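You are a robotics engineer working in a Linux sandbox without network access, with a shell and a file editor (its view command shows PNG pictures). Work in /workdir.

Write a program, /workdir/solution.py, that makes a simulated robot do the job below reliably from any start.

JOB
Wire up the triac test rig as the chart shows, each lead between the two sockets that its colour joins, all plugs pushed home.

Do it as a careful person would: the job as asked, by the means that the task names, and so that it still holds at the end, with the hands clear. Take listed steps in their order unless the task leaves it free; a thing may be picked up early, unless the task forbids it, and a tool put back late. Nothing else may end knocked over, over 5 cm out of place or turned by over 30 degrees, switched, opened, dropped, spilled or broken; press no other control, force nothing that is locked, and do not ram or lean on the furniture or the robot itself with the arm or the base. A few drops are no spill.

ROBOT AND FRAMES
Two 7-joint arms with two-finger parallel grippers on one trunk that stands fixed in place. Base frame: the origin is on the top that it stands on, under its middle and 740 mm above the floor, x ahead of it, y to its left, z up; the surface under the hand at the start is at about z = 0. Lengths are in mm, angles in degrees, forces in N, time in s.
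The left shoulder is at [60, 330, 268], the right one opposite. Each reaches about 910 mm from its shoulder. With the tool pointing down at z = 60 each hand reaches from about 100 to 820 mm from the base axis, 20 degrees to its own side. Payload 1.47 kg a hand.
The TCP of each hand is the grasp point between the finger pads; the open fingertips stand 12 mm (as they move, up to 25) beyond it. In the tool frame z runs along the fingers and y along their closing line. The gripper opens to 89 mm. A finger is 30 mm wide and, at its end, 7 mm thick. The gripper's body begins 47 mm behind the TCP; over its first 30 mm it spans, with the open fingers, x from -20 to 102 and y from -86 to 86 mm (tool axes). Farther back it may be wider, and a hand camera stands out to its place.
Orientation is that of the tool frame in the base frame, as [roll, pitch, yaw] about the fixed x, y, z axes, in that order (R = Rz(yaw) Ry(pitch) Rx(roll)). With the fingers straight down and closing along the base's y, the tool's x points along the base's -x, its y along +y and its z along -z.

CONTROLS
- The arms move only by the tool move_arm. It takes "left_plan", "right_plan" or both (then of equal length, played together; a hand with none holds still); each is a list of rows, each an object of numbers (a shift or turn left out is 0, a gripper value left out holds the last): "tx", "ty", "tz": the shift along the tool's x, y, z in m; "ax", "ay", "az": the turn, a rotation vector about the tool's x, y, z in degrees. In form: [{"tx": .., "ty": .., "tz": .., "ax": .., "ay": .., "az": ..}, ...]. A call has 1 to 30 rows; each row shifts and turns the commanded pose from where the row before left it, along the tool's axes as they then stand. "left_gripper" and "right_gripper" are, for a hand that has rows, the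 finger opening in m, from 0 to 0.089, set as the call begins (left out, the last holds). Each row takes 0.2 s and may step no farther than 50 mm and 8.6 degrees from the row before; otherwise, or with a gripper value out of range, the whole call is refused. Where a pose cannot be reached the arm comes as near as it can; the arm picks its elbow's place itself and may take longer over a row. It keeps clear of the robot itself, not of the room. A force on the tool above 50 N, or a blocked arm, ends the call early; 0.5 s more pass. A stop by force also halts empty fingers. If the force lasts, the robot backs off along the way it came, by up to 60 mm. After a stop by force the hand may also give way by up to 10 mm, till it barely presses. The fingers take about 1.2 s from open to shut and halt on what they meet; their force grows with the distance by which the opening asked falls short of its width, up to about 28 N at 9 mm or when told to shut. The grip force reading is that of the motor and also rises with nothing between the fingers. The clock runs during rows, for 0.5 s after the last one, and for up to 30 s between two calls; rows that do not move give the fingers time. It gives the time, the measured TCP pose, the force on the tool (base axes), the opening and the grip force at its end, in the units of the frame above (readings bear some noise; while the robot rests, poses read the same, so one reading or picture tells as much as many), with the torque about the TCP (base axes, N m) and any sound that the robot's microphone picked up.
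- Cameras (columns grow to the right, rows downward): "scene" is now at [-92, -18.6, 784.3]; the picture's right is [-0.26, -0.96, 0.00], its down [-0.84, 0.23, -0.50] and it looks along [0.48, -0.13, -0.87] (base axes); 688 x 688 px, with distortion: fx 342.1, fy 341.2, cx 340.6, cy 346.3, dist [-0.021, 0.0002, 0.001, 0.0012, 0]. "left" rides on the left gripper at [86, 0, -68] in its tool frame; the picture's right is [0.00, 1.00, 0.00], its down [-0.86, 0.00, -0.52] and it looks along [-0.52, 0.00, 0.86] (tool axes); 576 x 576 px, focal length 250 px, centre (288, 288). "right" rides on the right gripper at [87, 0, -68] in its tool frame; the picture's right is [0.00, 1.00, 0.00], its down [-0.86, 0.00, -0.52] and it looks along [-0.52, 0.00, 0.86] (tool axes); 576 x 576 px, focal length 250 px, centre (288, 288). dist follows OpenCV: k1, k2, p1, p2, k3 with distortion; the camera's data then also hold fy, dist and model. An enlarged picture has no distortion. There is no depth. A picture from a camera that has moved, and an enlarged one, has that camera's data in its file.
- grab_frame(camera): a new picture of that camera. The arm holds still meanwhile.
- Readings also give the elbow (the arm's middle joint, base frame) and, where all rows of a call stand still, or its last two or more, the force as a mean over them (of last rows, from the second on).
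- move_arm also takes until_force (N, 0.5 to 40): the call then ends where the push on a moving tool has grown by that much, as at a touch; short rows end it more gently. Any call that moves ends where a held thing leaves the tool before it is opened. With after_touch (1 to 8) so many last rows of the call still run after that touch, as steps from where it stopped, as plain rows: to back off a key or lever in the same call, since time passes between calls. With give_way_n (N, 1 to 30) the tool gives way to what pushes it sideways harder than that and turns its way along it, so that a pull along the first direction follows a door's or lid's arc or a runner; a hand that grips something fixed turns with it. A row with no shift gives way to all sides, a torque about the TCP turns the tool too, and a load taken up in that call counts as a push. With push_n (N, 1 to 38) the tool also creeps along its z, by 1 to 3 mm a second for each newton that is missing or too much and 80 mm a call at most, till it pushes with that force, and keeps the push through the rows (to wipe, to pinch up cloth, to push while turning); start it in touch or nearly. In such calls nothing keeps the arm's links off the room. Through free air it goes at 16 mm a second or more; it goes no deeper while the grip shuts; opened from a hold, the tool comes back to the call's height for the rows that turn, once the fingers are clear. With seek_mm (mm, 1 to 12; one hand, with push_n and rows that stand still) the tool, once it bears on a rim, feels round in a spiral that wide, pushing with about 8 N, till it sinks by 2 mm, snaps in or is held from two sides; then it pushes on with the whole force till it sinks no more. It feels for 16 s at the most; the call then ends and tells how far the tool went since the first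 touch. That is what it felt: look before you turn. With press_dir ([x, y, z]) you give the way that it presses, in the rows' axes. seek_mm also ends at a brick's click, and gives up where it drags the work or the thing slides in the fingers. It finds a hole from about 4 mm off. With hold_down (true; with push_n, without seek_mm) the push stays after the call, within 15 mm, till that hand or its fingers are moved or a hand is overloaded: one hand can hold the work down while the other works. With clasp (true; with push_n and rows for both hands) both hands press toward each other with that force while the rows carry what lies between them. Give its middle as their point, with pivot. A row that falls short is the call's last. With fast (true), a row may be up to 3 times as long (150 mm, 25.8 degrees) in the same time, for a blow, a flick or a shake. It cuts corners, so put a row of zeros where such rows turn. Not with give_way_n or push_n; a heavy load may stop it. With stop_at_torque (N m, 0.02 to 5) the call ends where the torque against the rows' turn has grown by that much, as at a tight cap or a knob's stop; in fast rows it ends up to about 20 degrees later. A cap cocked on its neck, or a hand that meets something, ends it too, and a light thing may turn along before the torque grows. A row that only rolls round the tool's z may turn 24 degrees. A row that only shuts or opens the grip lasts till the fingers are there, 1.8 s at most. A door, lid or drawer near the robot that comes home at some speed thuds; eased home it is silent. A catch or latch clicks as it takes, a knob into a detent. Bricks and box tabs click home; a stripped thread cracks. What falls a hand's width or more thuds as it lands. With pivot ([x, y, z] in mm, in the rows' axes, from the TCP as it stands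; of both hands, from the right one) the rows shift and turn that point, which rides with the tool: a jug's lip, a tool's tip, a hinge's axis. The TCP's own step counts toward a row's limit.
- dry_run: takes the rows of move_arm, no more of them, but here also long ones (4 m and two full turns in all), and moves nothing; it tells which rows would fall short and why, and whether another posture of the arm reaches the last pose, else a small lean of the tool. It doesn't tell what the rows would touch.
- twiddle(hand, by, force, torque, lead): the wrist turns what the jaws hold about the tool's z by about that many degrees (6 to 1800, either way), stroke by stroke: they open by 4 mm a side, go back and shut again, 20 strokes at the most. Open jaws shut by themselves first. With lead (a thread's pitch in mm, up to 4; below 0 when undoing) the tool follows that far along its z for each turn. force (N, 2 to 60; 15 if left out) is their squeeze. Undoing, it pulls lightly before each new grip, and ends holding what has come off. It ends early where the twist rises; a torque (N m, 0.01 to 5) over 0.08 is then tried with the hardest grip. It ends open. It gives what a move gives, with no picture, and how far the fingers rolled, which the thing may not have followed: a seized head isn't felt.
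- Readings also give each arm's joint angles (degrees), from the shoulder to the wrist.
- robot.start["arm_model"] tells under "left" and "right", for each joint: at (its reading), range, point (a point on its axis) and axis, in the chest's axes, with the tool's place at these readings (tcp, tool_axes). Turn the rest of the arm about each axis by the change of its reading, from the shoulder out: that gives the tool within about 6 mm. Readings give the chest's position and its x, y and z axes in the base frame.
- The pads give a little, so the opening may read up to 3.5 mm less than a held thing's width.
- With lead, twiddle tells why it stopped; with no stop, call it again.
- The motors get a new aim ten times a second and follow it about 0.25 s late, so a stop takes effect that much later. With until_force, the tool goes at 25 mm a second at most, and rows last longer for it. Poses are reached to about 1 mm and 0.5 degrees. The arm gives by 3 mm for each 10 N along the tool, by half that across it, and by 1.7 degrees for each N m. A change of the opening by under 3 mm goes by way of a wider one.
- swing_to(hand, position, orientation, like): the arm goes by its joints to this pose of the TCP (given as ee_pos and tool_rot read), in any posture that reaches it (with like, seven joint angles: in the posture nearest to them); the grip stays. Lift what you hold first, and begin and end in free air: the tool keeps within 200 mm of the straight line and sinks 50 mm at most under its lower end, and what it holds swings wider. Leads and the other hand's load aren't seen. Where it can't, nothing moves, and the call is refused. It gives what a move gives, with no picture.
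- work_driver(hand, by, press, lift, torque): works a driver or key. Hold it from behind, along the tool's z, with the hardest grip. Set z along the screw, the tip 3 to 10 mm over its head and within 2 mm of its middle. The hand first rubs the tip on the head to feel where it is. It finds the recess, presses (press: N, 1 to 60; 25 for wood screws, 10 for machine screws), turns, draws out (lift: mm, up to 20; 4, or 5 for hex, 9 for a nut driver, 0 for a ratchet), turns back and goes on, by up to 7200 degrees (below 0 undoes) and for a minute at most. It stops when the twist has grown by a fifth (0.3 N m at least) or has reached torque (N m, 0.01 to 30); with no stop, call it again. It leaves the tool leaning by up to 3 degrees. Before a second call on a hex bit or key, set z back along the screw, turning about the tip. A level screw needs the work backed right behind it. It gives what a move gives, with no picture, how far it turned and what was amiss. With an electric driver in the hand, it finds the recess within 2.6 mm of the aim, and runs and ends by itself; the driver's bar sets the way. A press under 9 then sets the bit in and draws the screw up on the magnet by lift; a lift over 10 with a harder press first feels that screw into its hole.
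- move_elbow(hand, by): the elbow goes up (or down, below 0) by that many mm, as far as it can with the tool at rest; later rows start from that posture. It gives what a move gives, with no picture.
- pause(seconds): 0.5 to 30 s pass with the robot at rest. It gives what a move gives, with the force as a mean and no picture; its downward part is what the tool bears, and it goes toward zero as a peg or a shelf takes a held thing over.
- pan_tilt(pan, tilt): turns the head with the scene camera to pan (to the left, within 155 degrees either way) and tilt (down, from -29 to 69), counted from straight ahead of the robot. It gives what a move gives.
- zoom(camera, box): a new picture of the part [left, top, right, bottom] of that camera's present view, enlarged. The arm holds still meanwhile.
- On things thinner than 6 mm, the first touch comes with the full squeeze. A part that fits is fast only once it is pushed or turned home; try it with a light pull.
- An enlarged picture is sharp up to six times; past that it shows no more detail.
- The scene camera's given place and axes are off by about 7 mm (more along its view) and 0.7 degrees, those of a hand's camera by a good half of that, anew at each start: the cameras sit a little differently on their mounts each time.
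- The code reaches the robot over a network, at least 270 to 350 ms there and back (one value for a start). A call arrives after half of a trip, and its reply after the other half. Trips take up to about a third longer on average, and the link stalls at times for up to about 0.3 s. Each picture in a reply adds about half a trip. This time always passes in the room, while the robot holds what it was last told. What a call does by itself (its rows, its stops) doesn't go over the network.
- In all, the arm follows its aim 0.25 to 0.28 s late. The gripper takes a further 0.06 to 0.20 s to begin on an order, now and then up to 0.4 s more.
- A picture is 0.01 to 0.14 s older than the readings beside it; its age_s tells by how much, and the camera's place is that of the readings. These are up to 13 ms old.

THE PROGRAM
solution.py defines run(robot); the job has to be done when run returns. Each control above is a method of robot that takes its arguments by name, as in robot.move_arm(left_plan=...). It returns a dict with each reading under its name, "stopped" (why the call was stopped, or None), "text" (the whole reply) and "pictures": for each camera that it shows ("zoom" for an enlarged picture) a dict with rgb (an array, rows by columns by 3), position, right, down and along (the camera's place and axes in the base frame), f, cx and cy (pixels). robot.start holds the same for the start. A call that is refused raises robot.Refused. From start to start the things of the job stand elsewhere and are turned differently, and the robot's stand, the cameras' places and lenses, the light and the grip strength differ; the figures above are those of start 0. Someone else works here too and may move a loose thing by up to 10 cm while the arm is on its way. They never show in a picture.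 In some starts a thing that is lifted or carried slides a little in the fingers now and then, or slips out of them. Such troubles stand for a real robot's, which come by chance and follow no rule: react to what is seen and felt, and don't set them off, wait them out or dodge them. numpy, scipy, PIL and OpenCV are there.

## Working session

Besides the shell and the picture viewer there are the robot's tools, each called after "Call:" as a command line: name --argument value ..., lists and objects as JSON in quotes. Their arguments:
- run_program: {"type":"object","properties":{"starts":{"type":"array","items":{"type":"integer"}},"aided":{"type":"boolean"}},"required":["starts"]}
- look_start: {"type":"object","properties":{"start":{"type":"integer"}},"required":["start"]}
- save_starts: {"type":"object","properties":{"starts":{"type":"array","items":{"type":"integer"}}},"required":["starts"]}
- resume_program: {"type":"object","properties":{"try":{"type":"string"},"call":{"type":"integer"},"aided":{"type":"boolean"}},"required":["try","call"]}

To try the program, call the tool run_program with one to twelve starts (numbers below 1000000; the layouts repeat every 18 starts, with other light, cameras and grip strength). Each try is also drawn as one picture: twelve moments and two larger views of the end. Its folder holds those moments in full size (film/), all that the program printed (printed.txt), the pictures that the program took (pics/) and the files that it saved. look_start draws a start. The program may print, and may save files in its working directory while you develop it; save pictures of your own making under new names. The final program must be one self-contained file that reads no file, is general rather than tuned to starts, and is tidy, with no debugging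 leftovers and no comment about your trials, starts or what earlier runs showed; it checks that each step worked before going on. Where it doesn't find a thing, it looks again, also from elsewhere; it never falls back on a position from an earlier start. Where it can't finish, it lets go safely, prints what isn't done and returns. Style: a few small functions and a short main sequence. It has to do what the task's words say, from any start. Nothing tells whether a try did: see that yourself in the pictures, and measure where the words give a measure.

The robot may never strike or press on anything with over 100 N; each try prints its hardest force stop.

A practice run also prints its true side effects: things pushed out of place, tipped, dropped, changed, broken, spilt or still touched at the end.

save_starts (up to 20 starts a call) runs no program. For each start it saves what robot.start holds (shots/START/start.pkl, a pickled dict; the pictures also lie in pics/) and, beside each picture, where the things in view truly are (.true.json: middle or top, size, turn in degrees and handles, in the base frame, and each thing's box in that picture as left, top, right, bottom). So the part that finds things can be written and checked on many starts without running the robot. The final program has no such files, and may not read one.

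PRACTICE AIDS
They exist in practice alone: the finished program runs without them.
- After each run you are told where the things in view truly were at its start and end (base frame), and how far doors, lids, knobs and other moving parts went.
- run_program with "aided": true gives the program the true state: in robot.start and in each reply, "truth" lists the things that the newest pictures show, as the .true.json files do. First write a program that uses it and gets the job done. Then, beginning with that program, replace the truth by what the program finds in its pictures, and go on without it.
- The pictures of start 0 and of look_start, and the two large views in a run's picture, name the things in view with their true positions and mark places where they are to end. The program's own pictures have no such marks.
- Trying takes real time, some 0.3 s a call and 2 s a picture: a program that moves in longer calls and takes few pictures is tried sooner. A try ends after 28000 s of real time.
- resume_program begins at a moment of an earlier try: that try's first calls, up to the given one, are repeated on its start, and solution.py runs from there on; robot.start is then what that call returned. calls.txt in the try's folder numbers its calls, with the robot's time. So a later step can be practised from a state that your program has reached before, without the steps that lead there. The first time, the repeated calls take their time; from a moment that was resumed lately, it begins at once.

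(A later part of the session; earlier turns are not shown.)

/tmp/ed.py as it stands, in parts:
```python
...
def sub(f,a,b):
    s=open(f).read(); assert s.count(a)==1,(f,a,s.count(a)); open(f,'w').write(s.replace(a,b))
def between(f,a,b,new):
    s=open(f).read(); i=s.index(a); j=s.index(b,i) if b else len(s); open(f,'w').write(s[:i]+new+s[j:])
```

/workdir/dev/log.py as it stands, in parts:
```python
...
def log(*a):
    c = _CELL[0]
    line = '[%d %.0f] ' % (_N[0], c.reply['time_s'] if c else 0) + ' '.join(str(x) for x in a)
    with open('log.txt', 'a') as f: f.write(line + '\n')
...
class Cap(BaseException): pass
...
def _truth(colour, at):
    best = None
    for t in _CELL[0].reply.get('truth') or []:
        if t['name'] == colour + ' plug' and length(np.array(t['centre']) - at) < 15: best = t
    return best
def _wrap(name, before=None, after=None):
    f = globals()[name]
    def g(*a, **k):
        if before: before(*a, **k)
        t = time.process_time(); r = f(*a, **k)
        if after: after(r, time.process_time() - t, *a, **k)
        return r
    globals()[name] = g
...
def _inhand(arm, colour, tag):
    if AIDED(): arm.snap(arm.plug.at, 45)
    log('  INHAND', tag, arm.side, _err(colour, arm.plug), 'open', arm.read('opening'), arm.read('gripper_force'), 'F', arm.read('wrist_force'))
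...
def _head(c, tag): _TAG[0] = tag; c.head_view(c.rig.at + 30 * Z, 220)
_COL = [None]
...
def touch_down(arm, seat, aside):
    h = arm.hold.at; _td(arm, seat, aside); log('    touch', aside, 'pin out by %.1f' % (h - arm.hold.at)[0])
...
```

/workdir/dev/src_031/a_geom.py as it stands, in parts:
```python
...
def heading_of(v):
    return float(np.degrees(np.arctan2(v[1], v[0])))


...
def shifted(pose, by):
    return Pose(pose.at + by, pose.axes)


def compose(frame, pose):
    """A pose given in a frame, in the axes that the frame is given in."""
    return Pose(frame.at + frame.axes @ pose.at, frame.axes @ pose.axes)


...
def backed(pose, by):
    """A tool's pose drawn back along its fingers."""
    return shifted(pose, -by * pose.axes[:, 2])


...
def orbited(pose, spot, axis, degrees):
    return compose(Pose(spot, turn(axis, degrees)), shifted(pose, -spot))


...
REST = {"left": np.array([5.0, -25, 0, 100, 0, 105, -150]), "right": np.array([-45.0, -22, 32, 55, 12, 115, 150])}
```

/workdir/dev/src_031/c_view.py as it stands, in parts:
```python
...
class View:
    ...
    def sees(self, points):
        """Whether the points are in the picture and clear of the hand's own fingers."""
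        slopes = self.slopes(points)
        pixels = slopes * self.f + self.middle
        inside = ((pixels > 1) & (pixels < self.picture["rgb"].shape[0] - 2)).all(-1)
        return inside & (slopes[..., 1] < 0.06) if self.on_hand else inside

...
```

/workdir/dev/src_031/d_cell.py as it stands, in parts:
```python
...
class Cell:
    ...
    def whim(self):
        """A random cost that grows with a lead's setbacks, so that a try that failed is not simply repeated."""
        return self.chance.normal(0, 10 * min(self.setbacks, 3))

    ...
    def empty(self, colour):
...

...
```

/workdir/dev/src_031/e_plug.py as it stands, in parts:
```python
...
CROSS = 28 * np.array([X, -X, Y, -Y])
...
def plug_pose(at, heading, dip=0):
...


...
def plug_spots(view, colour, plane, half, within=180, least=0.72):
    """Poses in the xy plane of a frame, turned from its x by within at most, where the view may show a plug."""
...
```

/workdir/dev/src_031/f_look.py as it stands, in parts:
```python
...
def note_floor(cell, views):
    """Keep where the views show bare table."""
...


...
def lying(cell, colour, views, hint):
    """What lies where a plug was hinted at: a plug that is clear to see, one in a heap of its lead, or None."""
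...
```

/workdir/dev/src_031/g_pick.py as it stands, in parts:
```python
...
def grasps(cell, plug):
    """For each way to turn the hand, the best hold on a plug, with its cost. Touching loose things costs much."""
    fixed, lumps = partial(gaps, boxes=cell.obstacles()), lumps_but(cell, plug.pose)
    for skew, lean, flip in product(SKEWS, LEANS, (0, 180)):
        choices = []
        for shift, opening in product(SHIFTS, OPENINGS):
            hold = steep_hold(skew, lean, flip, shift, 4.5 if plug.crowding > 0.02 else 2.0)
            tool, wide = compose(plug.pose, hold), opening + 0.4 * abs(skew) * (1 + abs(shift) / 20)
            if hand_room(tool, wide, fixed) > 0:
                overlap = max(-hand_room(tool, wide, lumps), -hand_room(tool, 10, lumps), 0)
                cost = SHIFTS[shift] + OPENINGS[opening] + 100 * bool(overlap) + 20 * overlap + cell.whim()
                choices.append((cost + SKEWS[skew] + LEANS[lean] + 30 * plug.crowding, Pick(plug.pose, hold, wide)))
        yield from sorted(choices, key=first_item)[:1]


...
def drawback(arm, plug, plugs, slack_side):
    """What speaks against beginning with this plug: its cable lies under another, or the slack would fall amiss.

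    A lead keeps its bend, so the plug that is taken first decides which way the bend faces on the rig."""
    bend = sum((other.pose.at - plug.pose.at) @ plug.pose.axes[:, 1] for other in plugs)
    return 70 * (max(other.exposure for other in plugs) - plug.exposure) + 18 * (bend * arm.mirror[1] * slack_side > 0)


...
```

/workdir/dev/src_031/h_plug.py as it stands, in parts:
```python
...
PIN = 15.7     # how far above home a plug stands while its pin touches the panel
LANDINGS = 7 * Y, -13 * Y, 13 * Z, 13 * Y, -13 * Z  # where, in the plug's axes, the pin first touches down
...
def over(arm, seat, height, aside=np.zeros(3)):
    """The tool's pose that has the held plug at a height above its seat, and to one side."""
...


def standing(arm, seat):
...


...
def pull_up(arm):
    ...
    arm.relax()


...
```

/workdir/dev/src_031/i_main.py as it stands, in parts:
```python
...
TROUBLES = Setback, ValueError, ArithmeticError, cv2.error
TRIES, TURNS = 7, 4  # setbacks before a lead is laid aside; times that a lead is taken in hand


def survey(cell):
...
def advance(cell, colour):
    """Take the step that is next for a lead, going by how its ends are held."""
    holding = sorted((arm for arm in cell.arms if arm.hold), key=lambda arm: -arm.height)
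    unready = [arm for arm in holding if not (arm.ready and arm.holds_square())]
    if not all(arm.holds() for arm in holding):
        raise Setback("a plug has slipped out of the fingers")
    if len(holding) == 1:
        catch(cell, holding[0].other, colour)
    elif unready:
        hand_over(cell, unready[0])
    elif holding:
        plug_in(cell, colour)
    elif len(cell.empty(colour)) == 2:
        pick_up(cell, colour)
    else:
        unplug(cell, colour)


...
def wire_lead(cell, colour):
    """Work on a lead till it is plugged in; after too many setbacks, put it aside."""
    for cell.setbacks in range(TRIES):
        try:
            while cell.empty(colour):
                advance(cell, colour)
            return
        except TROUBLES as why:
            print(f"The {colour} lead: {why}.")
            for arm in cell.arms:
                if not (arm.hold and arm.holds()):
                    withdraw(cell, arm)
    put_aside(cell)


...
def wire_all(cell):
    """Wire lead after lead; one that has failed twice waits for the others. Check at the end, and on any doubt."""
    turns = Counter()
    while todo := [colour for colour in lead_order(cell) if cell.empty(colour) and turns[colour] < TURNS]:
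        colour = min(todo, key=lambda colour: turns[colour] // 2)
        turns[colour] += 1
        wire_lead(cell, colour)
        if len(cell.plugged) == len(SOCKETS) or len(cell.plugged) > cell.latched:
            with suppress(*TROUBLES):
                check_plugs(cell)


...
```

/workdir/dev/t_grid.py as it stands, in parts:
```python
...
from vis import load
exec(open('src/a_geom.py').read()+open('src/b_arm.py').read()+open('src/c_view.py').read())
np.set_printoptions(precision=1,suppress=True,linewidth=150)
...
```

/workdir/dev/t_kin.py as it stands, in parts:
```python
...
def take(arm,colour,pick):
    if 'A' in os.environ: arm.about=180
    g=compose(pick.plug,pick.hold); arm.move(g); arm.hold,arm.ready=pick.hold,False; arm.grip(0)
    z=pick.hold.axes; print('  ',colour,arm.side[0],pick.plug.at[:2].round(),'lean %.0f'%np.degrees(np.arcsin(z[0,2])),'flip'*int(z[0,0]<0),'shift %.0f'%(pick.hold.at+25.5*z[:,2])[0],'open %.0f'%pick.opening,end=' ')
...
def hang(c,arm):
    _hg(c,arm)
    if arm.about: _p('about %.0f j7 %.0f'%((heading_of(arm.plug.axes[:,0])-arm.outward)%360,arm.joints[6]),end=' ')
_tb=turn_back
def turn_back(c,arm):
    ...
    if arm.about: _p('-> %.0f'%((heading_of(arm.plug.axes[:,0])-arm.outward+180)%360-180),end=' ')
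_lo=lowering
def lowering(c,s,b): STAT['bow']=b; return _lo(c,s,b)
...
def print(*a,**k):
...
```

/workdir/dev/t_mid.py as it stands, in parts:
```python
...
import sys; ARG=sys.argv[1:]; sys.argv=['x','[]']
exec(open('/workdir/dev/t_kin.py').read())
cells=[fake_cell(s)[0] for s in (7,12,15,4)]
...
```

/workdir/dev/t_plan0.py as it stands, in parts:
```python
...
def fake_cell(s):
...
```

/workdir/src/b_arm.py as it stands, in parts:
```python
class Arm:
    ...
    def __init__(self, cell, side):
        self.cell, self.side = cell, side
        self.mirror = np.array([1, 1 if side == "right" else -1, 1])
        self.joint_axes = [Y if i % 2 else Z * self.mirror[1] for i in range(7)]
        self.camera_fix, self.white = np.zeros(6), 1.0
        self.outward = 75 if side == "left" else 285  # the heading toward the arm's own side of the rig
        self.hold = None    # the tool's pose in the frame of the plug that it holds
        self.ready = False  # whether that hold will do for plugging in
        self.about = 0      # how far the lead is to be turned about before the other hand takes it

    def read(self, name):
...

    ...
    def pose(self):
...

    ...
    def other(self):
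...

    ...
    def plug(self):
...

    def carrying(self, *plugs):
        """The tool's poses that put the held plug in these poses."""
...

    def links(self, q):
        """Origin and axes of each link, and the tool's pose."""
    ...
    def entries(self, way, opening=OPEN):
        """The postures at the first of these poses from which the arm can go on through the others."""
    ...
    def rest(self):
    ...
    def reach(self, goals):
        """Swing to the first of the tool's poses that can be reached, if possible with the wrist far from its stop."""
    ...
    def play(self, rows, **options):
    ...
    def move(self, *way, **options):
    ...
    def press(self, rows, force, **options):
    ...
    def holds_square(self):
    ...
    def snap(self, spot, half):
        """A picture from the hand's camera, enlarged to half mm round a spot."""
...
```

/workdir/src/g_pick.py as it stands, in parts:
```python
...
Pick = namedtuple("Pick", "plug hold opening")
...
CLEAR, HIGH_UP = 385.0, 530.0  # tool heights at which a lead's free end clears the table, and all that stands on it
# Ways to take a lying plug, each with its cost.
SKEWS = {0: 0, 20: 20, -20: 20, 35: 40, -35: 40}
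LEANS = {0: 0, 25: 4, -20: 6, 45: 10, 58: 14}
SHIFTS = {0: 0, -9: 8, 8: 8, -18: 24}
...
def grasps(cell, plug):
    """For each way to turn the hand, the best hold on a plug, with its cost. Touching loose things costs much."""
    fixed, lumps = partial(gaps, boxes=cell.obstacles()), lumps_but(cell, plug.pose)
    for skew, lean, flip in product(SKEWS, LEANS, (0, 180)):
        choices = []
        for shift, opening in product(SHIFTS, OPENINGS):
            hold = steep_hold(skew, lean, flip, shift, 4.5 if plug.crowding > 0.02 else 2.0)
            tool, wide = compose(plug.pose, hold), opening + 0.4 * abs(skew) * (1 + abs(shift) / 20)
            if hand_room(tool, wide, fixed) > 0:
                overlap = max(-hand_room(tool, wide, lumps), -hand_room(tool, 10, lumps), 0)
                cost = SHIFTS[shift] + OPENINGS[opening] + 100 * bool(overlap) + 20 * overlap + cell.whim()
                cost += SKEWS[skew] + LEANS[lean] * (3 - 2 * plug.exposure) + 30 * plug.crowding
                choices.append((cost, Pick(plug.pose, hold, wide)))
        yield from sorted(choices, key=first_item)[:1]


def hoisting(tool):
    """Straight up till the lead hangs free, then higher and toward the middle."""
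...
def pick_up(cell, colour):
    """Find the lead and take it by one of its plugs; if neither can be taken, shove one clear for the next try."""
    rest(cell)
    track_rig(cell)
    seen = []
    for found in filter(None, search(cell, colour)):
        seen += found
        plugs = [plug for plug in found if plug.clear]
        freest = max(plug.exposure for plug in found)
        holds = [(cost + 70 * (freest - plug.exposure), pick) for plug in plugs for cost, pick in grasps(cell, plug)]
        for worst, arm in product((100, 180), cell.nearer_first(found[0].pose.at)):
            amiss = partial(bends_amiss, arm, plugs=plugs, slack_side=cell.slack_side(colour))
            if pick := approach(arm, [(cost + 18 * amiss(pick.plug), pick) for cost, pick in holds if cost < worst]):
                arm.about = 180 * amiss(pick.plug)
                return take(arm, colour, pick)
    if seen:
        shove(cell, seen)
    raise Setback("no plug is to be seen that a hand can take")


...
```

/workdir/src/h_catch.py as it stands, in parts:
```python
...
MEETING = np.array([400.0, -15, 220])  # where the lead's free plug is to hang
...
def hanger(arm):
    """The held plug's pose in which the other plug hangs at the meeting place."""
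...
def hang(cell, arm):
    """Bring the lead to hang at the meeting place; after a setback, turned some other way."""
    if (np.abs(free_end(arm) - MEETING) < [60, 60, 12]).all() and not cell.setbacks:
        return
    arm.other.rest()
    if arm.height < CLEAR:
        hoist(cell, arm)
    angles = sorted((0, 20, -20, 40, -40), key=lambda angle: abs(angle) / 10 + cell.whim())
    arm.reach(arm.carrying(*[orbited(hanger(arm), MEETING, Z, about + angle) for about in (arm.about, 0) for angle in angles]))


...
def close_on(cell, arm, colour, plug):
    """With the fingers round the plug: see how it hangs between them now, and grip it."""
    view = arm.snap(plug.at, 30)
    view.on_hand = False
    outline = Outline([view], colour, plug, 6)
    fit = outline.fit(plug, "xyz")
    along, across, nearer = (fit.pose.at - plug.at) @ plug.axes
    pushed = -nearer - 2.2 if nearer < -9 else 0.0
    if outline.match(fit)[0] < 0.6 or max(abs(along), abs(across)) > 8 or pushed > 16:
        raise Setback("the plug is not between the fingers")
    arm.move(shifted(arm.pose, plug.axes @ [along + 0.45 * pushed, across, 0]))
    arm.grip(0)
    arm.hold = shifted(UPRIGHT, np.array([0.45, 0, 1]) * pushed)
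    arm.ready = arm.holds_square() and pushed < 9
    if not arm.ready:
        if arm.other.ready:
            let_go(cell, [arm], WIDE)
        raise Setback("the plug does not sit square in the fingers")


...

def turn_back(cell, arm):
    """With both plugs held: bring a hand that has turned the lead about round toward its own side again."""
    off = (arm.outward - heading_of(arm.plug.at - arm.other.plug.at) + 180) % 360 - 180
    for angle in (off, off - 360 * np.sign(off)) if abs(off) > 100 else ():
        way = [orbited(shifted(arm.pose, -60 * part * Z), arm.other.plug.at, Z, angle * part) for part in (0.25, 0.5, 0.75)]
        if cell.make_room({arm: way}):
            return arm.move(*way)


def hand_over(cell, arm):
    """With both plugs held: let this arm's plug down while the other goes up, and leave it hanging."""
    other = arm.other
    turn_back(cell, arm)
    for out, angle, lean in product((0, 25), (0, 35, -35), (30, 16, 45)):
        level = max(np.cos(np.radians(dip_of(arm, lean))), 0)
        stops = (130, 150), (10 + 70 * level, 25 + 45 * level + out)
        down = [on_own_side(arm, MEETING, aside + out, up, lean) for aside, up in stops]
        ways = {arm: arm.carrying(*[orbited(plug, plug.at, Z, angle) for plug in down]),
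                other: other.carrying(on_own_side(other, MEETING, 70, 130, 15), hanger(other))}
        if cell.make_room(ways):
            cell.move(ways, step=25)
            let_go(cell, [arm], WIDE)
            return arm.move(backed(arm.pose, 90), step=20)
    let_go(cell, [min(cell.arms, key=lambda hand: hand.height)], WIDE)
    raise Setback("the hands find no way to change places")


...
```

```bash
cd /workdir; cat > /tmp/e1.py <<'EOF'
exec(open('/tmp/ed.py').read())
sub('src/b_arm.py', '''# how far the lead is to be turned about before the other hand takes it''', '''# how far the lead has yet to be turned about the vertical, a quarter turn at each catch''')
between('src/h_catch.py', 'def turn_back', 'def hand_over', '')
sub('src/h_catch.py', '''    turn_back(cell, arm)
''', '')
sub('src/h_catch.py', '''    angles = sorted((0, 20, -20, 40, -40), key=lambda angle: abs(angle) / 10 + cell.whim())
    arm.reach(arm.carrying(*[orbited(hanger(arm), MEETING, Z, about + angle) for about in (arm.about, 0) for angle in angles]))
''', '''    wanted = 80 * np.sign(arm.about)
    angles = sorted(range(-80, 81, 20), key=lambda angle: abs(angle - wanted) / 3 + cell.whim())
    arm.reach(arm.carrying(*[orbited(hanger(arm), MEETING, Z, angle) for angle in angles]))
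''')
sub('src/h_catch.py', '''    arm.ready = arm.holds_square() and pushed < 9
''', '''    arm.about = arm.other.about - 90 * np.sign(arm.other.about)
    arm.ready = arm.holds_square() and pushed < 9
''')
sub('src/i_main.py', '''if not (arm.ready and arm.holds_square())]''', '''if arm.about or not (arm.ready and arm.holds_square())]''')
sub('src/g_pick.py', '''arm.about = 180 * amiss(pick.plug)''', '''arm.about = -180 * arm.mirror[1] * amiss(pick.plug)''')
sub('dev/t_kin.py', '''arm.about=180''', '''arm.about=int(os.environ['A'])*arm.mirror[1]''')
between('dev/t_kin.py', '_tb=turn_back', '_lo=lowering', '')
sub('dev/t_kin.py', '''(heading_of(arm.plug.axes[:,0])-arm.outward)%360,arm''', '''(heading_of(arm.plug.axes[:,0])-arm.outward+180)%360-180,arm''')
EOF
python /tmp/e1.py; (A=-180 timeout 550 python dev/t_kin.py "[0,5,11,15]" 1 > /tmp/k1.txt 2>&1 &  A=180 timeout 550 python dev/t_kin.py "[0,5,11,15]" 1 > /tmp/k2.txt 2>&1; wait); cat /tmp/k1.txt /tmp/k2.txt | cut -c1-200
```

```text
0 [ 381. -153.   48.] 4 wall -542
   red r [ 199. -314.] lean 25 flip shift 0 open 26 about -80 j7 24 turn 90 about 0 j7 112 spread ([68, 292], 1) [100, 260] bow 50
   yellow r [ 255. -392.] lean 25  shift 0 open 26 about -80 j7 -143 [sw hand r 80]about 0 j7 112 
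     ** The yellow lead: the right arm finds no way. about -20 j7 92 
     ** The yellow lead: the plug hangs turned out of the hand's reach. about -20 j7 92 spread ([68, 292], 1) [110, 240] bow 50
   blue l [208. -19.] lean 0  shift 0 open 26 about 80 j7 -153 
     ** The blue lead: the hands find no way to change places. about 80 j7 -153 
     ** The blue lead: the hands find no way to change places. about 0 j7 113 turn 30 about 40 j7 71 spread ([112, 248], 1) [80, 270] bow 0
   green l [311.  10.] lean 0  shift 0 open 26 about 80 j7 -153 
     ** The green lead: the hands find no way to change places. about 80 j7 -153 
     ** The green lead: the hands find no way to change places.    !! room -1000 hand_over right [455.   1. 317.] [ 17.  45.  41.  44.  -9. 124.  86.]
about 80 j7 -153 
     ** The green lead: the hands find no way to change places. spread ([112, 248], 1) [False, False] bow 0
   black not in the stored views
   purple r [ 256. -476.] lean 25  shift 0 open 26 about -80 j7 -143 [sw hand r 81]about 0 j7 113 
     ** The purple lead: the right arm finds no way. 
     ** The purple lead: the right arm finds no way. 
     ** The purple lead: the right arm finds no way. spread ([112, 248], 1) [False, False] bow 0
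Traceback (most recent call last):
  File "/workdir/dev/t_kin.py", line 114, in <module>
    print('views',len(views_of_rig(c)))
                      ~~~~~~~~~~~~^^^
  File "/workdir/dev/t_kin.py", line 45, in g
    def g(*a,**k): STAT['step']=n; return f(*a,**k)
                                          ~^^^^^^^^
  File "<string>", line 1461, in views_of_rig
  File "<string>", line 587, in rest
  File "<string>", line 327, in rest
  File "<string>", line 309, in swing
Setback: the right arm finds no way
0 [ 381. -153.   48.] 4 wall -542
   red r [ 199. -314.] lean 25 flip shift 0 open 26 about 20 j7 -91 about 0 j7 112 spread ([68, 292], 1) [100, 260] bow 50
   yellow r [ 255. -392.] lean 25  shift 0 open 26 about 20 j7 89 about 0 j7 112 turn -30 spread ([68, 292], 1) [100, 260] bow 50
   blue l [208. -19.] lean 0  shift 0 open 26 about 0 j7 113 about 0 j7 107 spread ([112, 248], 1) [80, 280] bow 0
   green l [311.  10.] lean 0  shift 0 open 26 about 0 j7 113 turn 30 about 0 j7 107 spread ([112, 248], 1) [80, 280] bow 0
   black not in the stored views
   purple r [ 256. -476.] lean 25  shift 0 open 26 about 20 j7 89 about 0 j7 112 [sw catc l 30]turn 60 spread ([112, 248], 1) [70, 280] bow 0
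views 2
   t 764 {'hand_over': 229, 'plug_in': 242} cpu 50
5 [ 380. -155.   48.] 3 wall -542
   red r [ 190. -253.] lean 23  shift 0 open 34 about 40 j7 51 about 0 j7 113 turn 30 spread ([68, 292], 1) [100, 260] bow 50
   yellow r [ 207. -415.] lean 25  shift 0 open 26 about 20 j7 89 about 0 j7 113 [sw catc r 54]turn -90 spread ([68, 292], 1) [100, 260] bow 50
   blue l [160. -22.] lean 0 flip shift 0 open 26 about 0 j7 -67 about 0 j7 106 spread ([112, 248], 1) [80, 280] bow 0
   green l [376.  45.] lean 0  shift 0 open 26 about 0 j7 113 about -0 j7 107 [sw catc l 59]turn 60 spread ([112, 248], 1) [80, 280] bow 0
   black l [295. 161.] lean 0  shift 0 open 26 about 0 j7 113 
     ** The black lead: the plug hangs turned out of the hand's reach. about 0 j7 113 about -80 j7 -142 turn -60 
     ** The black lead: the hands find no way to change places. about -80 j7 -142 [sw hand r 81]spread ([112, 248], 1) [90, 270] bow 0
   purple r [ 226. -473.] lean 25  shift 0 open 26 about 20 j7 89 about 0 j7 113 spread ([112, 248], 1) [70, 280] bow 0
views 2
   t 1009 {'hand_over': 249, 'plug_in': 250} cpu 71
11 [ 343. -107.   48.] -2 wall -490
   red not in the stored views
   yellow r [ 212. -291.] lean 25  shift 0 open 26 about 20 j7 89 turn -60 [sw hand r 30]about 0 j7 113 [sw plug r 30]spread ([68, 292], 1) [100, 260] bow 50
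   blue l [294. 133.] lean 0  shift 0 open 26 about 0 j7 113 about 0 j7 106 spread ([112, 248], 1) [80, 280] bow 0
   green l [193. -17.] lean 0  shift 0 open 26 about 0 j7 113 about -0 j7 107 turn 30 spread ([112, 248], 1) [80, 280] bow 0
   black l [150.  74.] lean 0  shift 0 open 26 about 0 j7 113 about -0 j7 107 turn 60 spread ([112, 248], 1) [80, 280] bow 0
   purple r [ 220. -377.] lean 25  shift 0 open 26 about 20 j7 89 about 0 j7 113 spread ([112, 248], 1) [70, 280] bow 0
views 2
   t 778 {'hand_over': 247, 'plug_in': 230} cpu 45
15 [ 365. -260.   48.] -3 wall -642
   red r [ 190. -391.] lean 20  shift 0 open 40 about -20 j7 152 about 0 j7 112 spread ([68, 292], 1) [100, 260] bow 50
   yellow r [ 171. -497.] lean 45  shift 0 open 26 about 20 j7 88 [sw hand l 27]about 0 j7 114 [sw catc r 52]turn -90 spread ([68, 292], 1) [100, 260] bow 50
   blue l [218.  19.] lean 0  shift 0 open 26 about 0 j7 113 [sw catc l 60]turn 60 about 0 j7 105 spread ([112, 248], 1) [80, 280] bow 0
   green not in the stored views
   black l [322.  50.] lean 0  shift 0 open 26 about 0 j7 113 about 0 j7 106 turn 30 spread ([112, 248], 1) [80, 280] bow 0
   purple not in the stored views
views 2
   t 646 {'hand_over': 234, 'plug_in': 235} cpu 41
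```

```bash
cd /workdir; cp -r src dev/src_turn; cp dev/src_031/*.py src/
cat > dev/t_side.py <<'EOF'
exec(open('/workdir/dev/t_plan0.py').read().split("if __name__")[0])
def setq(c,arm,q):
    p=arm.links(q)[1]; s=arm.side
    c.reply={**c.reply,s+'_joint angles':q,s+'_ee_pos':p.at,s+'_tool_rot':Rotation.from_matrix(p.axes).as_euler('xyz',True)}
for s in eval(sys.argv[1]):
    c,V=fake_cell(s)
    for a in c.arms: setq(c,a,REST[a.side])
    vs=[V['rightz0'],V['rightz1']]; note_floor(c,vs)
    for col in ('red','yellow'):
        ps=[lying(c,col,vs,h) for h in plug_spots(vs[0],col,plug_pose([280,-380,6.],0),260) if vs[1].sees(h.at+CROSS).all()]
        ps=[p for p in ps if p and p.clear]; out=[]
        for p in ps:
            bend=sum((o.pose.at-p.pose.at)@p.pose.axes[:,1] for o in ps); arm=c.right if bend<0 else c.left
            G=sorted(grasps(c,p),key=first_item)
            def best(arm):
                for cost,pick in G:
                    g=compose(pick.plug,pick.hold); way=[shifted(backed(g,90),70*Z),backed(g,90),g,*hoisting(g)]
                    if cost<180 and any(True for _ in islice(arm.entries(way,pick.opening),1)): return '%.0f(l%.0f)'%(cost,np.degrees(np.arcsin(pick.hold.axes[0,2])))
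            out.append('%s %s exp %.2f R:%s %s'%('GOOD' if bend<0 else 'bad ',p.pose.at.round(),p.exposure,best(c.right),'' if bend<0 or p.pose.at[1]<-300 else 'L:%s'%best(c.left)))
        print(s,col,' | '.join(sorted(out)),flush=True)
EOF
(timeout 560 python dev/t_side.py "range(0,18,2)" > /tmp/k1.txt 2>&1 & timeout 560 python dev/t_side.py "range(1,18,2)" > /tmp/k2.txt 2>&1; wait); cat /tmp/k1.txt /tmp/k2.txt | sort -n | cut -c1-200
```

```text
0 red GOOD [ 199. -314.    6.] exp 1.00 R:4(l25)  | bad  [ 199. -276.    6.] exp 1.00 R:5(l25) L:None
0 yellow GOOD [ 261. -430.    6.] exp 0.36 R:4(l25)  | bad  [ 255. -392.    6.] exp 0.67 R:5(l25) 
1 red GOOD [ 278. -287.    6.] exp 0.53 R:10(l25)  | bad  [ 263. -252.    6.] exp 0.41 R:None L:None
1 yellow GOOD [ 170. -325.    6.] exp 0.65 R:14(l58)  | bad  [ 156. -289.    6.] exp 0.40 R:16(l58) L:None
2 red 
2 yellow GOOD [ 213. -380.    6.] exp 1.00 R:4(l25)  | bad  [ 211. -342.    6.] exp 1.00 R:7(l25) 
3 red bad  [ 368. -306.    7.] exp 0.33 R:5(l25) 
3 yellow GOOD [ 294. -362.    6.] exp 0.48 R:4(l25)  | bad  [ 284. -326.    6.] exp 1.00 R:6(l25) 
4 red bad  [ 203. -300.    6.] exp 0.55 R:24(l23) L:None
4 yellow GOOD [ 276. -431.    6.] exp 0.96 R:9(l25)  | bad  [ 258. -397.    6.] exp 0.96 R:7(l25) 
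5 red bad  [ 190. -253.    6.] exp 0.45 R:24(l23) L:42(l42)
5 yellow GOOD [ 207. -415.    6.] exp 1.00 R:4(l25)  | bad  [ 201. -377.    6.] exp 1.00 R:4(l25) 
6 red GOOD [ 221. -270.    6.] exp 0.55 R:4(l25)  | bad  [ 212. -233.    6.] exp 0.36 R:24(l23) L:None
6 yellow GOOD [ 204. -364.    6.] exp 1.00 R:10(l45)  | bad  [ 186. -331.    6.] exp 1.00 R:11(l45) 
7 red GOOD [ 259. -284.    6.] exp 1.00 R:24(l23)  | bad  [ 243. -250.    6.] exp 1.00 R:24(l23) L:44(l20)
7 yellow GOOD [ 184. -359.    6.] exp 1.00 R:4(l25)  | bad  [ 188. -321.    6.] exp 1.00 R:5(l25) 
8 red 
8 yellow GOOD [ 300. -363.    6.] exp 0.33 R:10(l25)  | bad  [ 309. -326.    6.] exp 0.38 R:1(l0) 
9 red GOOD [ 162. -364.    6.] exp 1.00 R:54(l53)  | bad  [ 178. -329.    6.] exp 1.00 R:None 
9 yellow GOOD [ 247. -451.    6.] exp 0.68 R:6(l25)  | bad  [ 240. -413.    6.] exp 0.15 R:9(l25) 
10 red GOOD [ 360. -303.    6.] exp 0.36 R:0(l0)  | bad  [ 348. -267.    6.] exp 0.39 R:0(l0) L:None
10 yellow GOOD [ 208. -322.    6.] exp 1.00 R:4(l25)  | bad  [ 232. -292.    6.] exp 1.00 R:4(l25) L:None
11 red 
11 yellow GOOD [ 194. -328.    6.] exp 0.35 R:4(l25)  | bad  [ 212. -291.    6.] exp 0.63 R:4(l25) L:None
12 red GOOD [ 281. -302.    6.] exp 1.00 R:None  | bad  [ 280. -263.    6.] exp 1.00 R:24(l23) L:None
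12 yellow GOOD [ 164. -311.    6.] exp 1.00 R:14(l58)  | bad  [ 159. -273.    6.] exp 1.00 R:None L:None
13 red bad  [ 181. -241.    6.] exp 1.00 R:32(l23) L:None
13 yellow GOOD [ 240. -340.    6.] exp 1.00 R:4(l25)  | bad  [ 229. -304.    6.] exp 1.00 R:6(l25) 
14 red GOOD [ 339. -296.    6.] exp 0.40 R:0(l0)  | bad  [ 347. -259.    6.] exp 0.40 R:0(l0) L:None
14 yellow GOOD [ 205. -378.    6.] exp 1.00 R:4(l25)  | bad  [ 204. -340.    6.] exp 1.00 R:4(l25) 
15 red bad  [ 190. -391.    6.] exp 0.39 R:44(l20) 
15 yellow GOOD [ 171. -497.    6.] exp 1.00 R:10(l45)  | bad  [ 147. -468.    6.] exp 1.00 R:10(l45) 
16 red GOOD [ 227. -284.    6.] exp 1.00 R:4(l25)  | bad  [ 215. -248.    6.] exp 1.00 R:25(l23) L:59(l35)
16 yellow GOOD [ 384. -350.    8.] exp 0.30 R:0(l0)  | bad  [ 376. -313.    6.] exp 0.31 R:2(l0) 
17 red GOOD [ 267. -295.    6.] exp 1.00 R:10(l25)  | bad  [ 258. -258.    6.] exp 1.00 R:None L:None
17 yellow GOOD [ 189. -345.    6.] exp 1.00 R:4(l25)  | bad  [ 186. -307.    6.] exp 1.00 R:6(l25) 
```

```bash
cd /workdir; diff -rq src dev/src_031; cat > /tmp/e1.py <<'EOF'
exec(open('/tmp/ed.py').read())
sub('src/g_pick.py', '''    return 70 * (max(other.exposure for other in plugs) - plug.exposure) + 18 * (bend * arm.mirror[1] * slack_side > 0)
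''', '''    amiss = bend * arm.mirror[1] * slack_side > 0
    return 70 * (max(other.exposure for other in plugs) - plug.exposure) + amiss * (100 if slack_side > 0 else 18)
''')
sub('src/g_pick.py', '''choices.append((cost + SKEWS[skew] + LEANS[lean] + 30 * plug.crowding, Pick(plug.pose, hold, wide)))''',
'''cost += SKEWS[skew] + LEANS[lean] * (3 - 2 * plug.exposure) + 30 * plug.crowding
                choices.append((cost, Pick(plug.pose, hold, wide)))''')
sub('src/g_pick.py', '''with its cost. Touching loose things costs much."""''', '''with its cost.

    Touching loose things costs much. A leaning hold is weaker, which counts where the cable has to be pulled free."""''')
sub('src/i_main.py', '''times that a lead is taken in hand
''', '''times that a lead is taken in hand
PATIENCE = 3200.0    # the time after which no new try is begun
''')
sub('src/i_main.py', '''    for cell.setbacks in range(TRIES):
        try:
''', '''    for cell.setbacks in range(TRIES):
        if cell.reply["time_s"] > PATIENCE:
            break
        try:
''')
sub('src/i_main.py', '''    while todo := [colour for colour in lead_order(cell) if cell.empty(colour) and turns[colour] < TURNS]:
        colour = min(todo, key=lambda colour: turns[colour] // 2)
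''', '''    while cell.reply["time_s"] < PATIENCE:
        todo = [colour for colour in lead_order(cell) if cell.empty(colour) and turns[colour] < TURNS]
        if not todo:
            return
        colour = min(todo, key=lambda colour: turns[colour] // 2)
''')
EOF
python /tmp/e1.py
cat > dev/x3.py <<'EOF'

# ======== dev: forced pinch, staged presses
CAP = 900
_db = drawback
def drawback(arm, plug, plugs, side):
    return _db(arm, plug, plugs, side) if side < 0 else 100 - min(_db(arm, plug, [p._replace(exposure=plug.exposure) for p in plugs], side), 100)
def lead_order(cell): return ['yellow', 'green']
TRIES, TURNS = 1, 1
def put_aside(cell): raise Cap()
def _z(arm, seat):
    arm.snap(seat.at - 10 * Z, 30); t = _truth(_COL[0], seat.at); return t and t['centre'][2] - 58
def push_home(cell, arm, seat):
    _SEAT[0] = seat; _inhand(arm, _COL[0], 'over')
    for aside in LANDINGS:
        touch_down(arm, seat, aside)
        latched = cell.latched
        arm.move(over(arm, seat, -2), step=4, until_force=3)
        if standing(arm, seat) > PIN - 1.7:
            arm.press(2, 9, seek_mm=8)
        out = []
        for force in (12, 15, 22):
            arm.press(8, force, give_way_n=2); out.append('%d: %.1f%s' % (force, standing(arm, seat), '*' * (cell.latched - latched)))
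        z = _z(arm, seat); arm.play([{}] * 20)
        log('  STAGES', _COL[0], arm.side, out, 'truth', z, 'later %.1f' % standing(arm, seat), arm.read('wrist_force'), _z(arm, seat), 'v%d' % _N[0])
        if cell.latched > latched and -2 < standing(arm, seat) < 0.25 and not (float(out[1][4:].strip('*')) > 0.6 and aside is not LANDINGS[-1]):
            return True
        pull_up(arm)
    return False
_wrap('wire_all', after=lambda r, dt, c: (rest(c), _head(c, 'end')))
EOF
dev/build.sh dev/log.py dev/x3.py
```

```text
1754 solution.py
```

Call:
run_program --starts '[90,101,57,62,7,13]' --aided true

```text
start 90: the program ran to its end; ended at 412 s after 192 calls; force stops 0; side effects: rig green lead a is still touched; picture: runs/034_start90/film.png
truly, at the start (base frame, mm): black lead middle [484.0, 129.0, 3.0]; black plug middle [386.0, 146.0, 6.0], turned -89.0 degrees; black plug middle [386.0, 108.0, 6.0], turned -89.0 degrees; blue lead middle [303.0, 0.0, 3.0]; blue plug middle [205.0, 19.0, 6.0], turned -90.0 degrees; blue plug middle [205.0, -19.0, 6.0], turned -90.0 degrees; green lead middle [405.0, 26.0, 3.0]; green plug middle [308.0, 50.0, 6.0], turned -93.0 degrees; green plug middle [307.0, 12.0, 6.0], turned -93.0 degrees; red lead middle [291.0, -301.0, 3.0]; red plug middle [193.0, -276.0, 6.0], turned -89.0 degrees; red plug middle [194.0, -314.0, 6.0], turned -89.0 degrees; yellow lead middle [351.0, -400.0, 4.0]; yellow plug middle [251.0, -392.0, 6.0], turned -85.0 degrees; yellow plug middle [258.0, -430.0, 6.0], turned -84.0 degrees; purple lead middle [346.0, -447.0, 4.0]
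truly, at the end (base frame, mm): black lead middle [484.0, 129.0, 3.0]; black plug middle [386.0, 146.0, 6.0], turned -89.0 degrees; black plug middle [386.0, 108.0, 6.0], turned -89.0 degrees; blue lead middle [303.0, 0.0, 3.0]; blue plug middle [205.0, 19.0, 6.0], turned -90.0 degrees; blue plug middle [205.0, -19.0, 6.0], turned -90.0 degrees; green lead middle [394.0, -31.0, 381.0]; green plug middle [416.0, -72.0, 467.0], turned 15.0 degrees; green plug middle [409.0, -24.0, 215.0], turned -160.0 degrees; red lead middle [291.0, -301.0, 3.0]; red plug middle [193.0, -276.0, 6.0], turned -89.0 degrees; red plug middle [194.0, -314.0, 6.0], turned -89.0 degrees; yellow lead middle [372.0, -194.0, 107.0]; yellow plug middle [423.0, -245.0, 58.0], turned -5.0 degrees; yellow plug middle [414.0, -131.0, 58.0], turned -166.0 degrees; purple lead middle [327.0, -428.0, 14.0]
             ^^^^^^^^^^^
<run_path>.Cap

start 101: the program ran to its end; ended at 419 s after 196 calls; force stops 0; side effects: rig green lead a is still touched; picture: runs/034_start101/film.png
truly, at the start (base frame, mm): black lead middle [243.0, 96.0, 3.0]; black plug middle [145.0, 112.0, 6.0], turned -88.0 degrees; black plug middle [146.0, 74.0, 6.0], turned -88.0 degrees; blue lead middle [388.0, 144.0, 3.0]; blue plug middle [293.0, 171.0, 6.0], turned -95.0 degrees; blue plug middle [289.0, 133.0, 6.0], turned -95.0 degrees; green lead middle [269.0, 43.0, 3.0]; green plug middle [181.0, 19.0, 6.0], turned -78.0 degrees; green plug middle [188.0, -18.0, 6.0], turned -78.0 degrees; red lead middle [251.0, -252.0, 3.0]; red plug middle [176.0, -183.0, 6.0], turned -110.0 degrees; red plug middle [164.0, -219.0, 6.0], turned -110.0 degrees; yellow lead middle [288.0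, -349.0, 4.0]; yellow plug middle [208.0, -289.0, 6.0], turned -114.0 degrees; yellow plug middle [191.0, -325.0, 6.0], turned -117.0 degrees; purple lead middle [313.0, -354.0, 4.0]
truly, at the end (base frame, mm): black lead middle [243.0, 96.0, 3.0]; black plug middle [145.0, 112.0, 6.0], turned -88.0 degrees; black plug middle [146.0, 74.0, 6.0], turned -88.0 degrees; blue lead middle [388.0, 144.0, 3.0]; blue plug middle [293.0, 171.0, 6.0], turned -95.0 degrees; blue plug middle [289.0, 133.0, 6.0], turned -95.0 degrees; green lead middle [390.0, -37.0, 379.0]; green plug middle [415.0, -71.0, 464.0], turned 15.0 degrees; green plug middle [400.0, -26.0, 217.0], turned -131.0 degrees; red lead middle [251.0, -252.0, 3.0]; red plug middle [176.0, -183.0, 6.0], turned -110.0 degrees; red plug middle [164.0, -219.0, 6.0], turned -110.0 degrees; yellow lead middle [330.0, -147.0, 96.0]; yellow plug middle [376.0, -203.0, 58.0], turned -10.0 degrees; yellow plug middle [379.0, -88.0, 58.0], turned -172.0 degrees; purple lead middle [241.0, -281.0, 25.0]
             ^^^^^^^^^^^
<run_path>.Cap

start 57: the program ran to its end; ended at 639 s after 307 calls; force stops 0; side effects: none; picture: runs/034_start57/film.png
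truly, at the start (base frame, mm): black lead middle [268.0, 275.0, 3.0]; black plug middle [169.0, 254.0, 6.0], turned -62.0 degrees; black plug middle [187.0, 220.0, 6.0], turned -62.0 degrees; blue lead middle [305.0, 162.0, 3.0]; blue plug middle [207.0, 181.0, 6.0], turned -90.0 degrees; blue plug middle [207.0, 143.0, 6.0], turned -90.0 degrees; green lead middle [214.0, 28.0, 3.0]; green plug middle [164.0, 9.0, 6.0], turned -119.0 degrees; green plug middle [146.0, -25.0, 6.0], turned -119.0 degrees; red lead middle [461.0, -290.0, 3.0]; red plug middle [364.0, -269.0, 6.0], turned -91.0 degrees; red plug middle [363.0, -307.0, 6.0], turned -91.0 degrees; yellow lead middle [381.0, -333.0, 3.0]; yellow plug middle [279.0, -328.0, 6.0], turned -74.0 degrees; yellow plug middle [289.0, -364.0, 6.0], turned -74.0 degrees; purple lead middle [307.0, -435.0, 3.0]
truly, at the end (base frame, mm): black lead middle [268.0, 275.0, 3.0]; black plug middle [169.0, 254.0, 6.0], turned -62.0 degrees; black plug middle [187.0, 220.0, 6.0], turned -62.0 degrees; blue lead middle [305.0, 162.0, 3.0]; blue plug middle [207.0, 181.0, 6.0], turned -90.0 degrees; blue plug middle [207.0, 143.0, 6.0], turned -90.0 degrees; green lead middle [290.0, -89.0, 80.0]; green plug middle [290.0, -123.0, 58.0], turned -162.0 degrees; green plug middle [279.0, -48.0, 58.0], turned 177.0 degrees; red lead middle [461.0, -290.0, 3.0]; red plug middle [364.0, -269.0, 6.0], turned -91.0 degrees; red plug middle [363.0, -307.0, 6.0], turned -91.0 degrees; yellow lead middle [320.0, -137.0, 88.0]; yellow plug middle [374.0, -189.0, 58.0], turned -1.0 degrees; yellow plug middle [359.0, -76.0, 58.0], turned -163.0 degrees; purple lead middle [307.0, -435.0, 3.0]
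Not done: the red, blue, purple, black lead.

start 62: the program ran to its end; ended at 616 s after 298 calls; force stops 0; side effects: none; picture: runs/034_start62/film.png
truly, at the start (base frame, mm): black lead middle [294.0, 268.0, 3.0]; black plug middle [195.0, 266.0, 6.0], turned -78.0 degrees; black plug middle [202.0, 229.0, 6.0], turned -78.0 degrees; blue lead middle [269.0, 143.0, 3.0]; blue plug middle [171.0, 157.0, 6.0], turned -87.0 degrees; blue plug middle [172.0, 119.0, 6.0], turned -87.0 degrees; green lead middle [262.0, 68.0, 3.0]; green plug middle [173.0, 22.0, 6.0], turned -52.0 degrees; green plug middle [197.0, -8.0, 6.0], turned -52.0 degrees; red lead middle [247.0, -249.0, 3.0]; red plug middle [183.0, -173.0, 6.0], turned -129.0 degrees; red plug middle [159.0, -203.0, 6.0], turned -129.0 degrees; yellow lead middle [394.0, -370.0, 3.0]; yellow plug middle [304.0, -325.0, 6.0], turned -102.0 degrees; yellow plug middle [295.0, -362.0, 6.0], turned -106.0 degrees; purple lead middle [323.0, -366.0, 4.0]
truly, at the end (base frame, mm): black lead middle [294.0, 268.0, 3.0]; black plug middle [195.0, 266.0, 6.0], turned -78.0 degrees; black plug middle [202.0, 229.0, 6.0], turned -78.0 degrees; blue lead middle [269.0, 143.0, 3.0]; blue plug middle [171.0, 157.0, 6.0], turned -87.0 degrees; blue plug middle [172.0, 119.0, 6.0], turned -87.0 degrees; green lead middle [269.0, -74.0, 113.0]; green plug middle [318.0, -118.0, 58.0], turned 7.0 degrees; green plug middle [323.0, -42.0, 58.0], turned 165.0 degrees; red lead middle [247.0, -249.0, 3.0]; red plug middle [183.0, -173.0, 6.0], turned -129.0 degrees; red plug middle [159.0, -203.0, 6.0], turned -129.0 degrees; yellow lead middle [346.0, -147.0, 83.0]; yellow plug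 middle [387.0, -199.0, 58.0], turned -13.0 degrees; yellow plug middle [395.0, -86.0, 58.0], turned -176.0 degrees; purple lead middle [318.0, -348.0, 15.0]
Not done: the red, blue, purple, black lead.

start 7: the program ran to its end; ended at 709 s after 365 calls; force stops 1, the hardest at 50 N; side effects: rig green lead a is still touched; rig green lead b is still touched; picture: runs/034_start7/film.png
truly, at the start (base frame, mm): black lead middle [282.0, 277.0, 3.0]; black plug middle [182.0, 258.0, 6.0], turned -55.0 degrees; black plug middle [203.0, 226.0, 6.0], turned -55.0 degrees; blue lead middle [305.0, 143.0, 3.0]; blue plug middle [209.0, 166.0, 6.0], turned -93.0 degrees; blue plug middle [207.0, 128.0, 6.0], turned -93.0 degrees; green lead middle [282.0, 18.0, 3.0]; green plug middle [199.0, 34.0, 6.0], turned -115.0 degrees; green plug middle [184.0, -1.0, 6.0], turned -115.0 degrees; red lead middle [342.0, -249.0, 3.0]; red plug middle [240.0, -251.0, 6.0], turned -66.0 degrees; red plug middle [255.0, -286.0, 6.0], turned -66.0 degrees; yellow lead middle [279.0, -349.0, 3.0]; yellow plug middle [184.0, -320.0, 6.0], turned -96.0 degrees; yellow plug middle [180.0, -358.0, 6.0], turned -96.0 degrees; purple lead middle [381.0, -413.0, 3.0]
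truly, at the end (base frame, mm): black lead middle [282.0, 277.0, 3.0]; black plug middle [182.0, 258.0, 6.0], turned -55.0 degrees; black plug middle [203.0, 226.0, 6.0], turned -55.0 degrees; blue lead middle [305.0, 143.0, 3.0]; blue plug middle [209.0, 166.0, 6.0], turned -93.0 degrees; blue plug middle [207.0, 128.0, 6.0], turned -93.0 degrees; green lead middle [310.0, -99.0, 258.0]; green plug middle [359.0, -125.0, 224.0], turned 15.0 degrees; green plug middle [355.0, -51.0, 218.0], turned 173.0 degrees; red lead middle [342.0, -249.0, 3.0]; red plug middle [240.0, -251.0, 6.0], turned -66.0 degrees; red plug middle [255.0, -286.0, 6.0], turned -66.0 degrees; yellow lead middle [389.0, -146.0, 83.0]; yellow plug middle [438.0, -198.0, 58.0], turned -4.0 degrees; yellow plug middle [431.0, -84.0, 58.0], turned -169.0 degrees; purple lead middle [381.0, -413.0, 3.0]
             ^^^^^^^^^^^
<run_path>.Cap

start 13: the program ran to its end; ended at 553 s after 252 calls; force stops 0; side effects: none; picture: runs/034_start13/film.png
truly, at the start (base frame, mm): black lead middle [461.0, 194.0, 3.0]; black plug middle [373.0, 239.0, 6.0], turned -107.0 degrees; black plug middle [362.0, 203.0, 6.0], turned -107.0 degrees; blue lead middle [392.0, 157.0, 3.0]; blue plug middle [292.0, 171.0, 6.0], turned -74.0 degrees; blue plug middle [302.0, 134.0, 6.0], turned -74.0 degrees; green lead middle [287.0, 47.0, 3.0]; green plug middle [191.0, 62.0, 6.0], turned -92.0 degrees; green plug middle [189.0, 24.0, 6.0], turned -92.0 degrees; red lead middle [261.0, -223.0, 3.0]; red plug middle [162.0, -208.0, 6.0], turned -64.0 degrees; red plug middle [179.0, -243.0, 6.0], turned -64.0 degrees; yellow lead middle [324.0, -293.0, 3.0]; yellow plug middle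 [225.0, -305.0, 6.0], turned -72.0 degrees; yellow plug middle [237.0, -341.0, 6.0], turned -72.0 degrees; purple lead middle [450.0, -455.0, 3.0]
truly, at the end (base frame, mm): black lead middle [461.0, 194.0, 3.0]; black plug middle [373.0, 239.0, 6.0], turned -107.0 degrees; black plug middle [362.0, 203.0, 6.0], turned -107.0 degrees; blue lead middle [392.0, 157.0, 3.0]; blue plug middle [292.0, 171.0, 6.0], turned -74.0 degrees; blue plug middle [302.0, 134.0, 6.0], turned -74.0 degrees; green lead middle [266.0, -76.0, 122.0]; green plug middle [316.0, -112.0, 59.0], turned 12.0 degrees; green plug middle [312.0, -35.0, 58.0], turned 172.0 degrees; red lead middle [261.0, -223.0, 3.0]; red plug middle [162.0, -208.0, 6.0], turned -64.0 degrees; red plug middle [179.0, -243.0, 6.0], turned -64.0 degrees; yellow lead middle [349.0, -128.0, 79.0]; yellow plug middle [394.0, -184.0, 58.0], turned -6.0 degrees; yellow plug middle [389.0, -70.0, 58.0], turned -169.0 degrees; purple lead middle [450.0, -455.0, 3.0]
Not done: the red, blue, purple, black lead.
```

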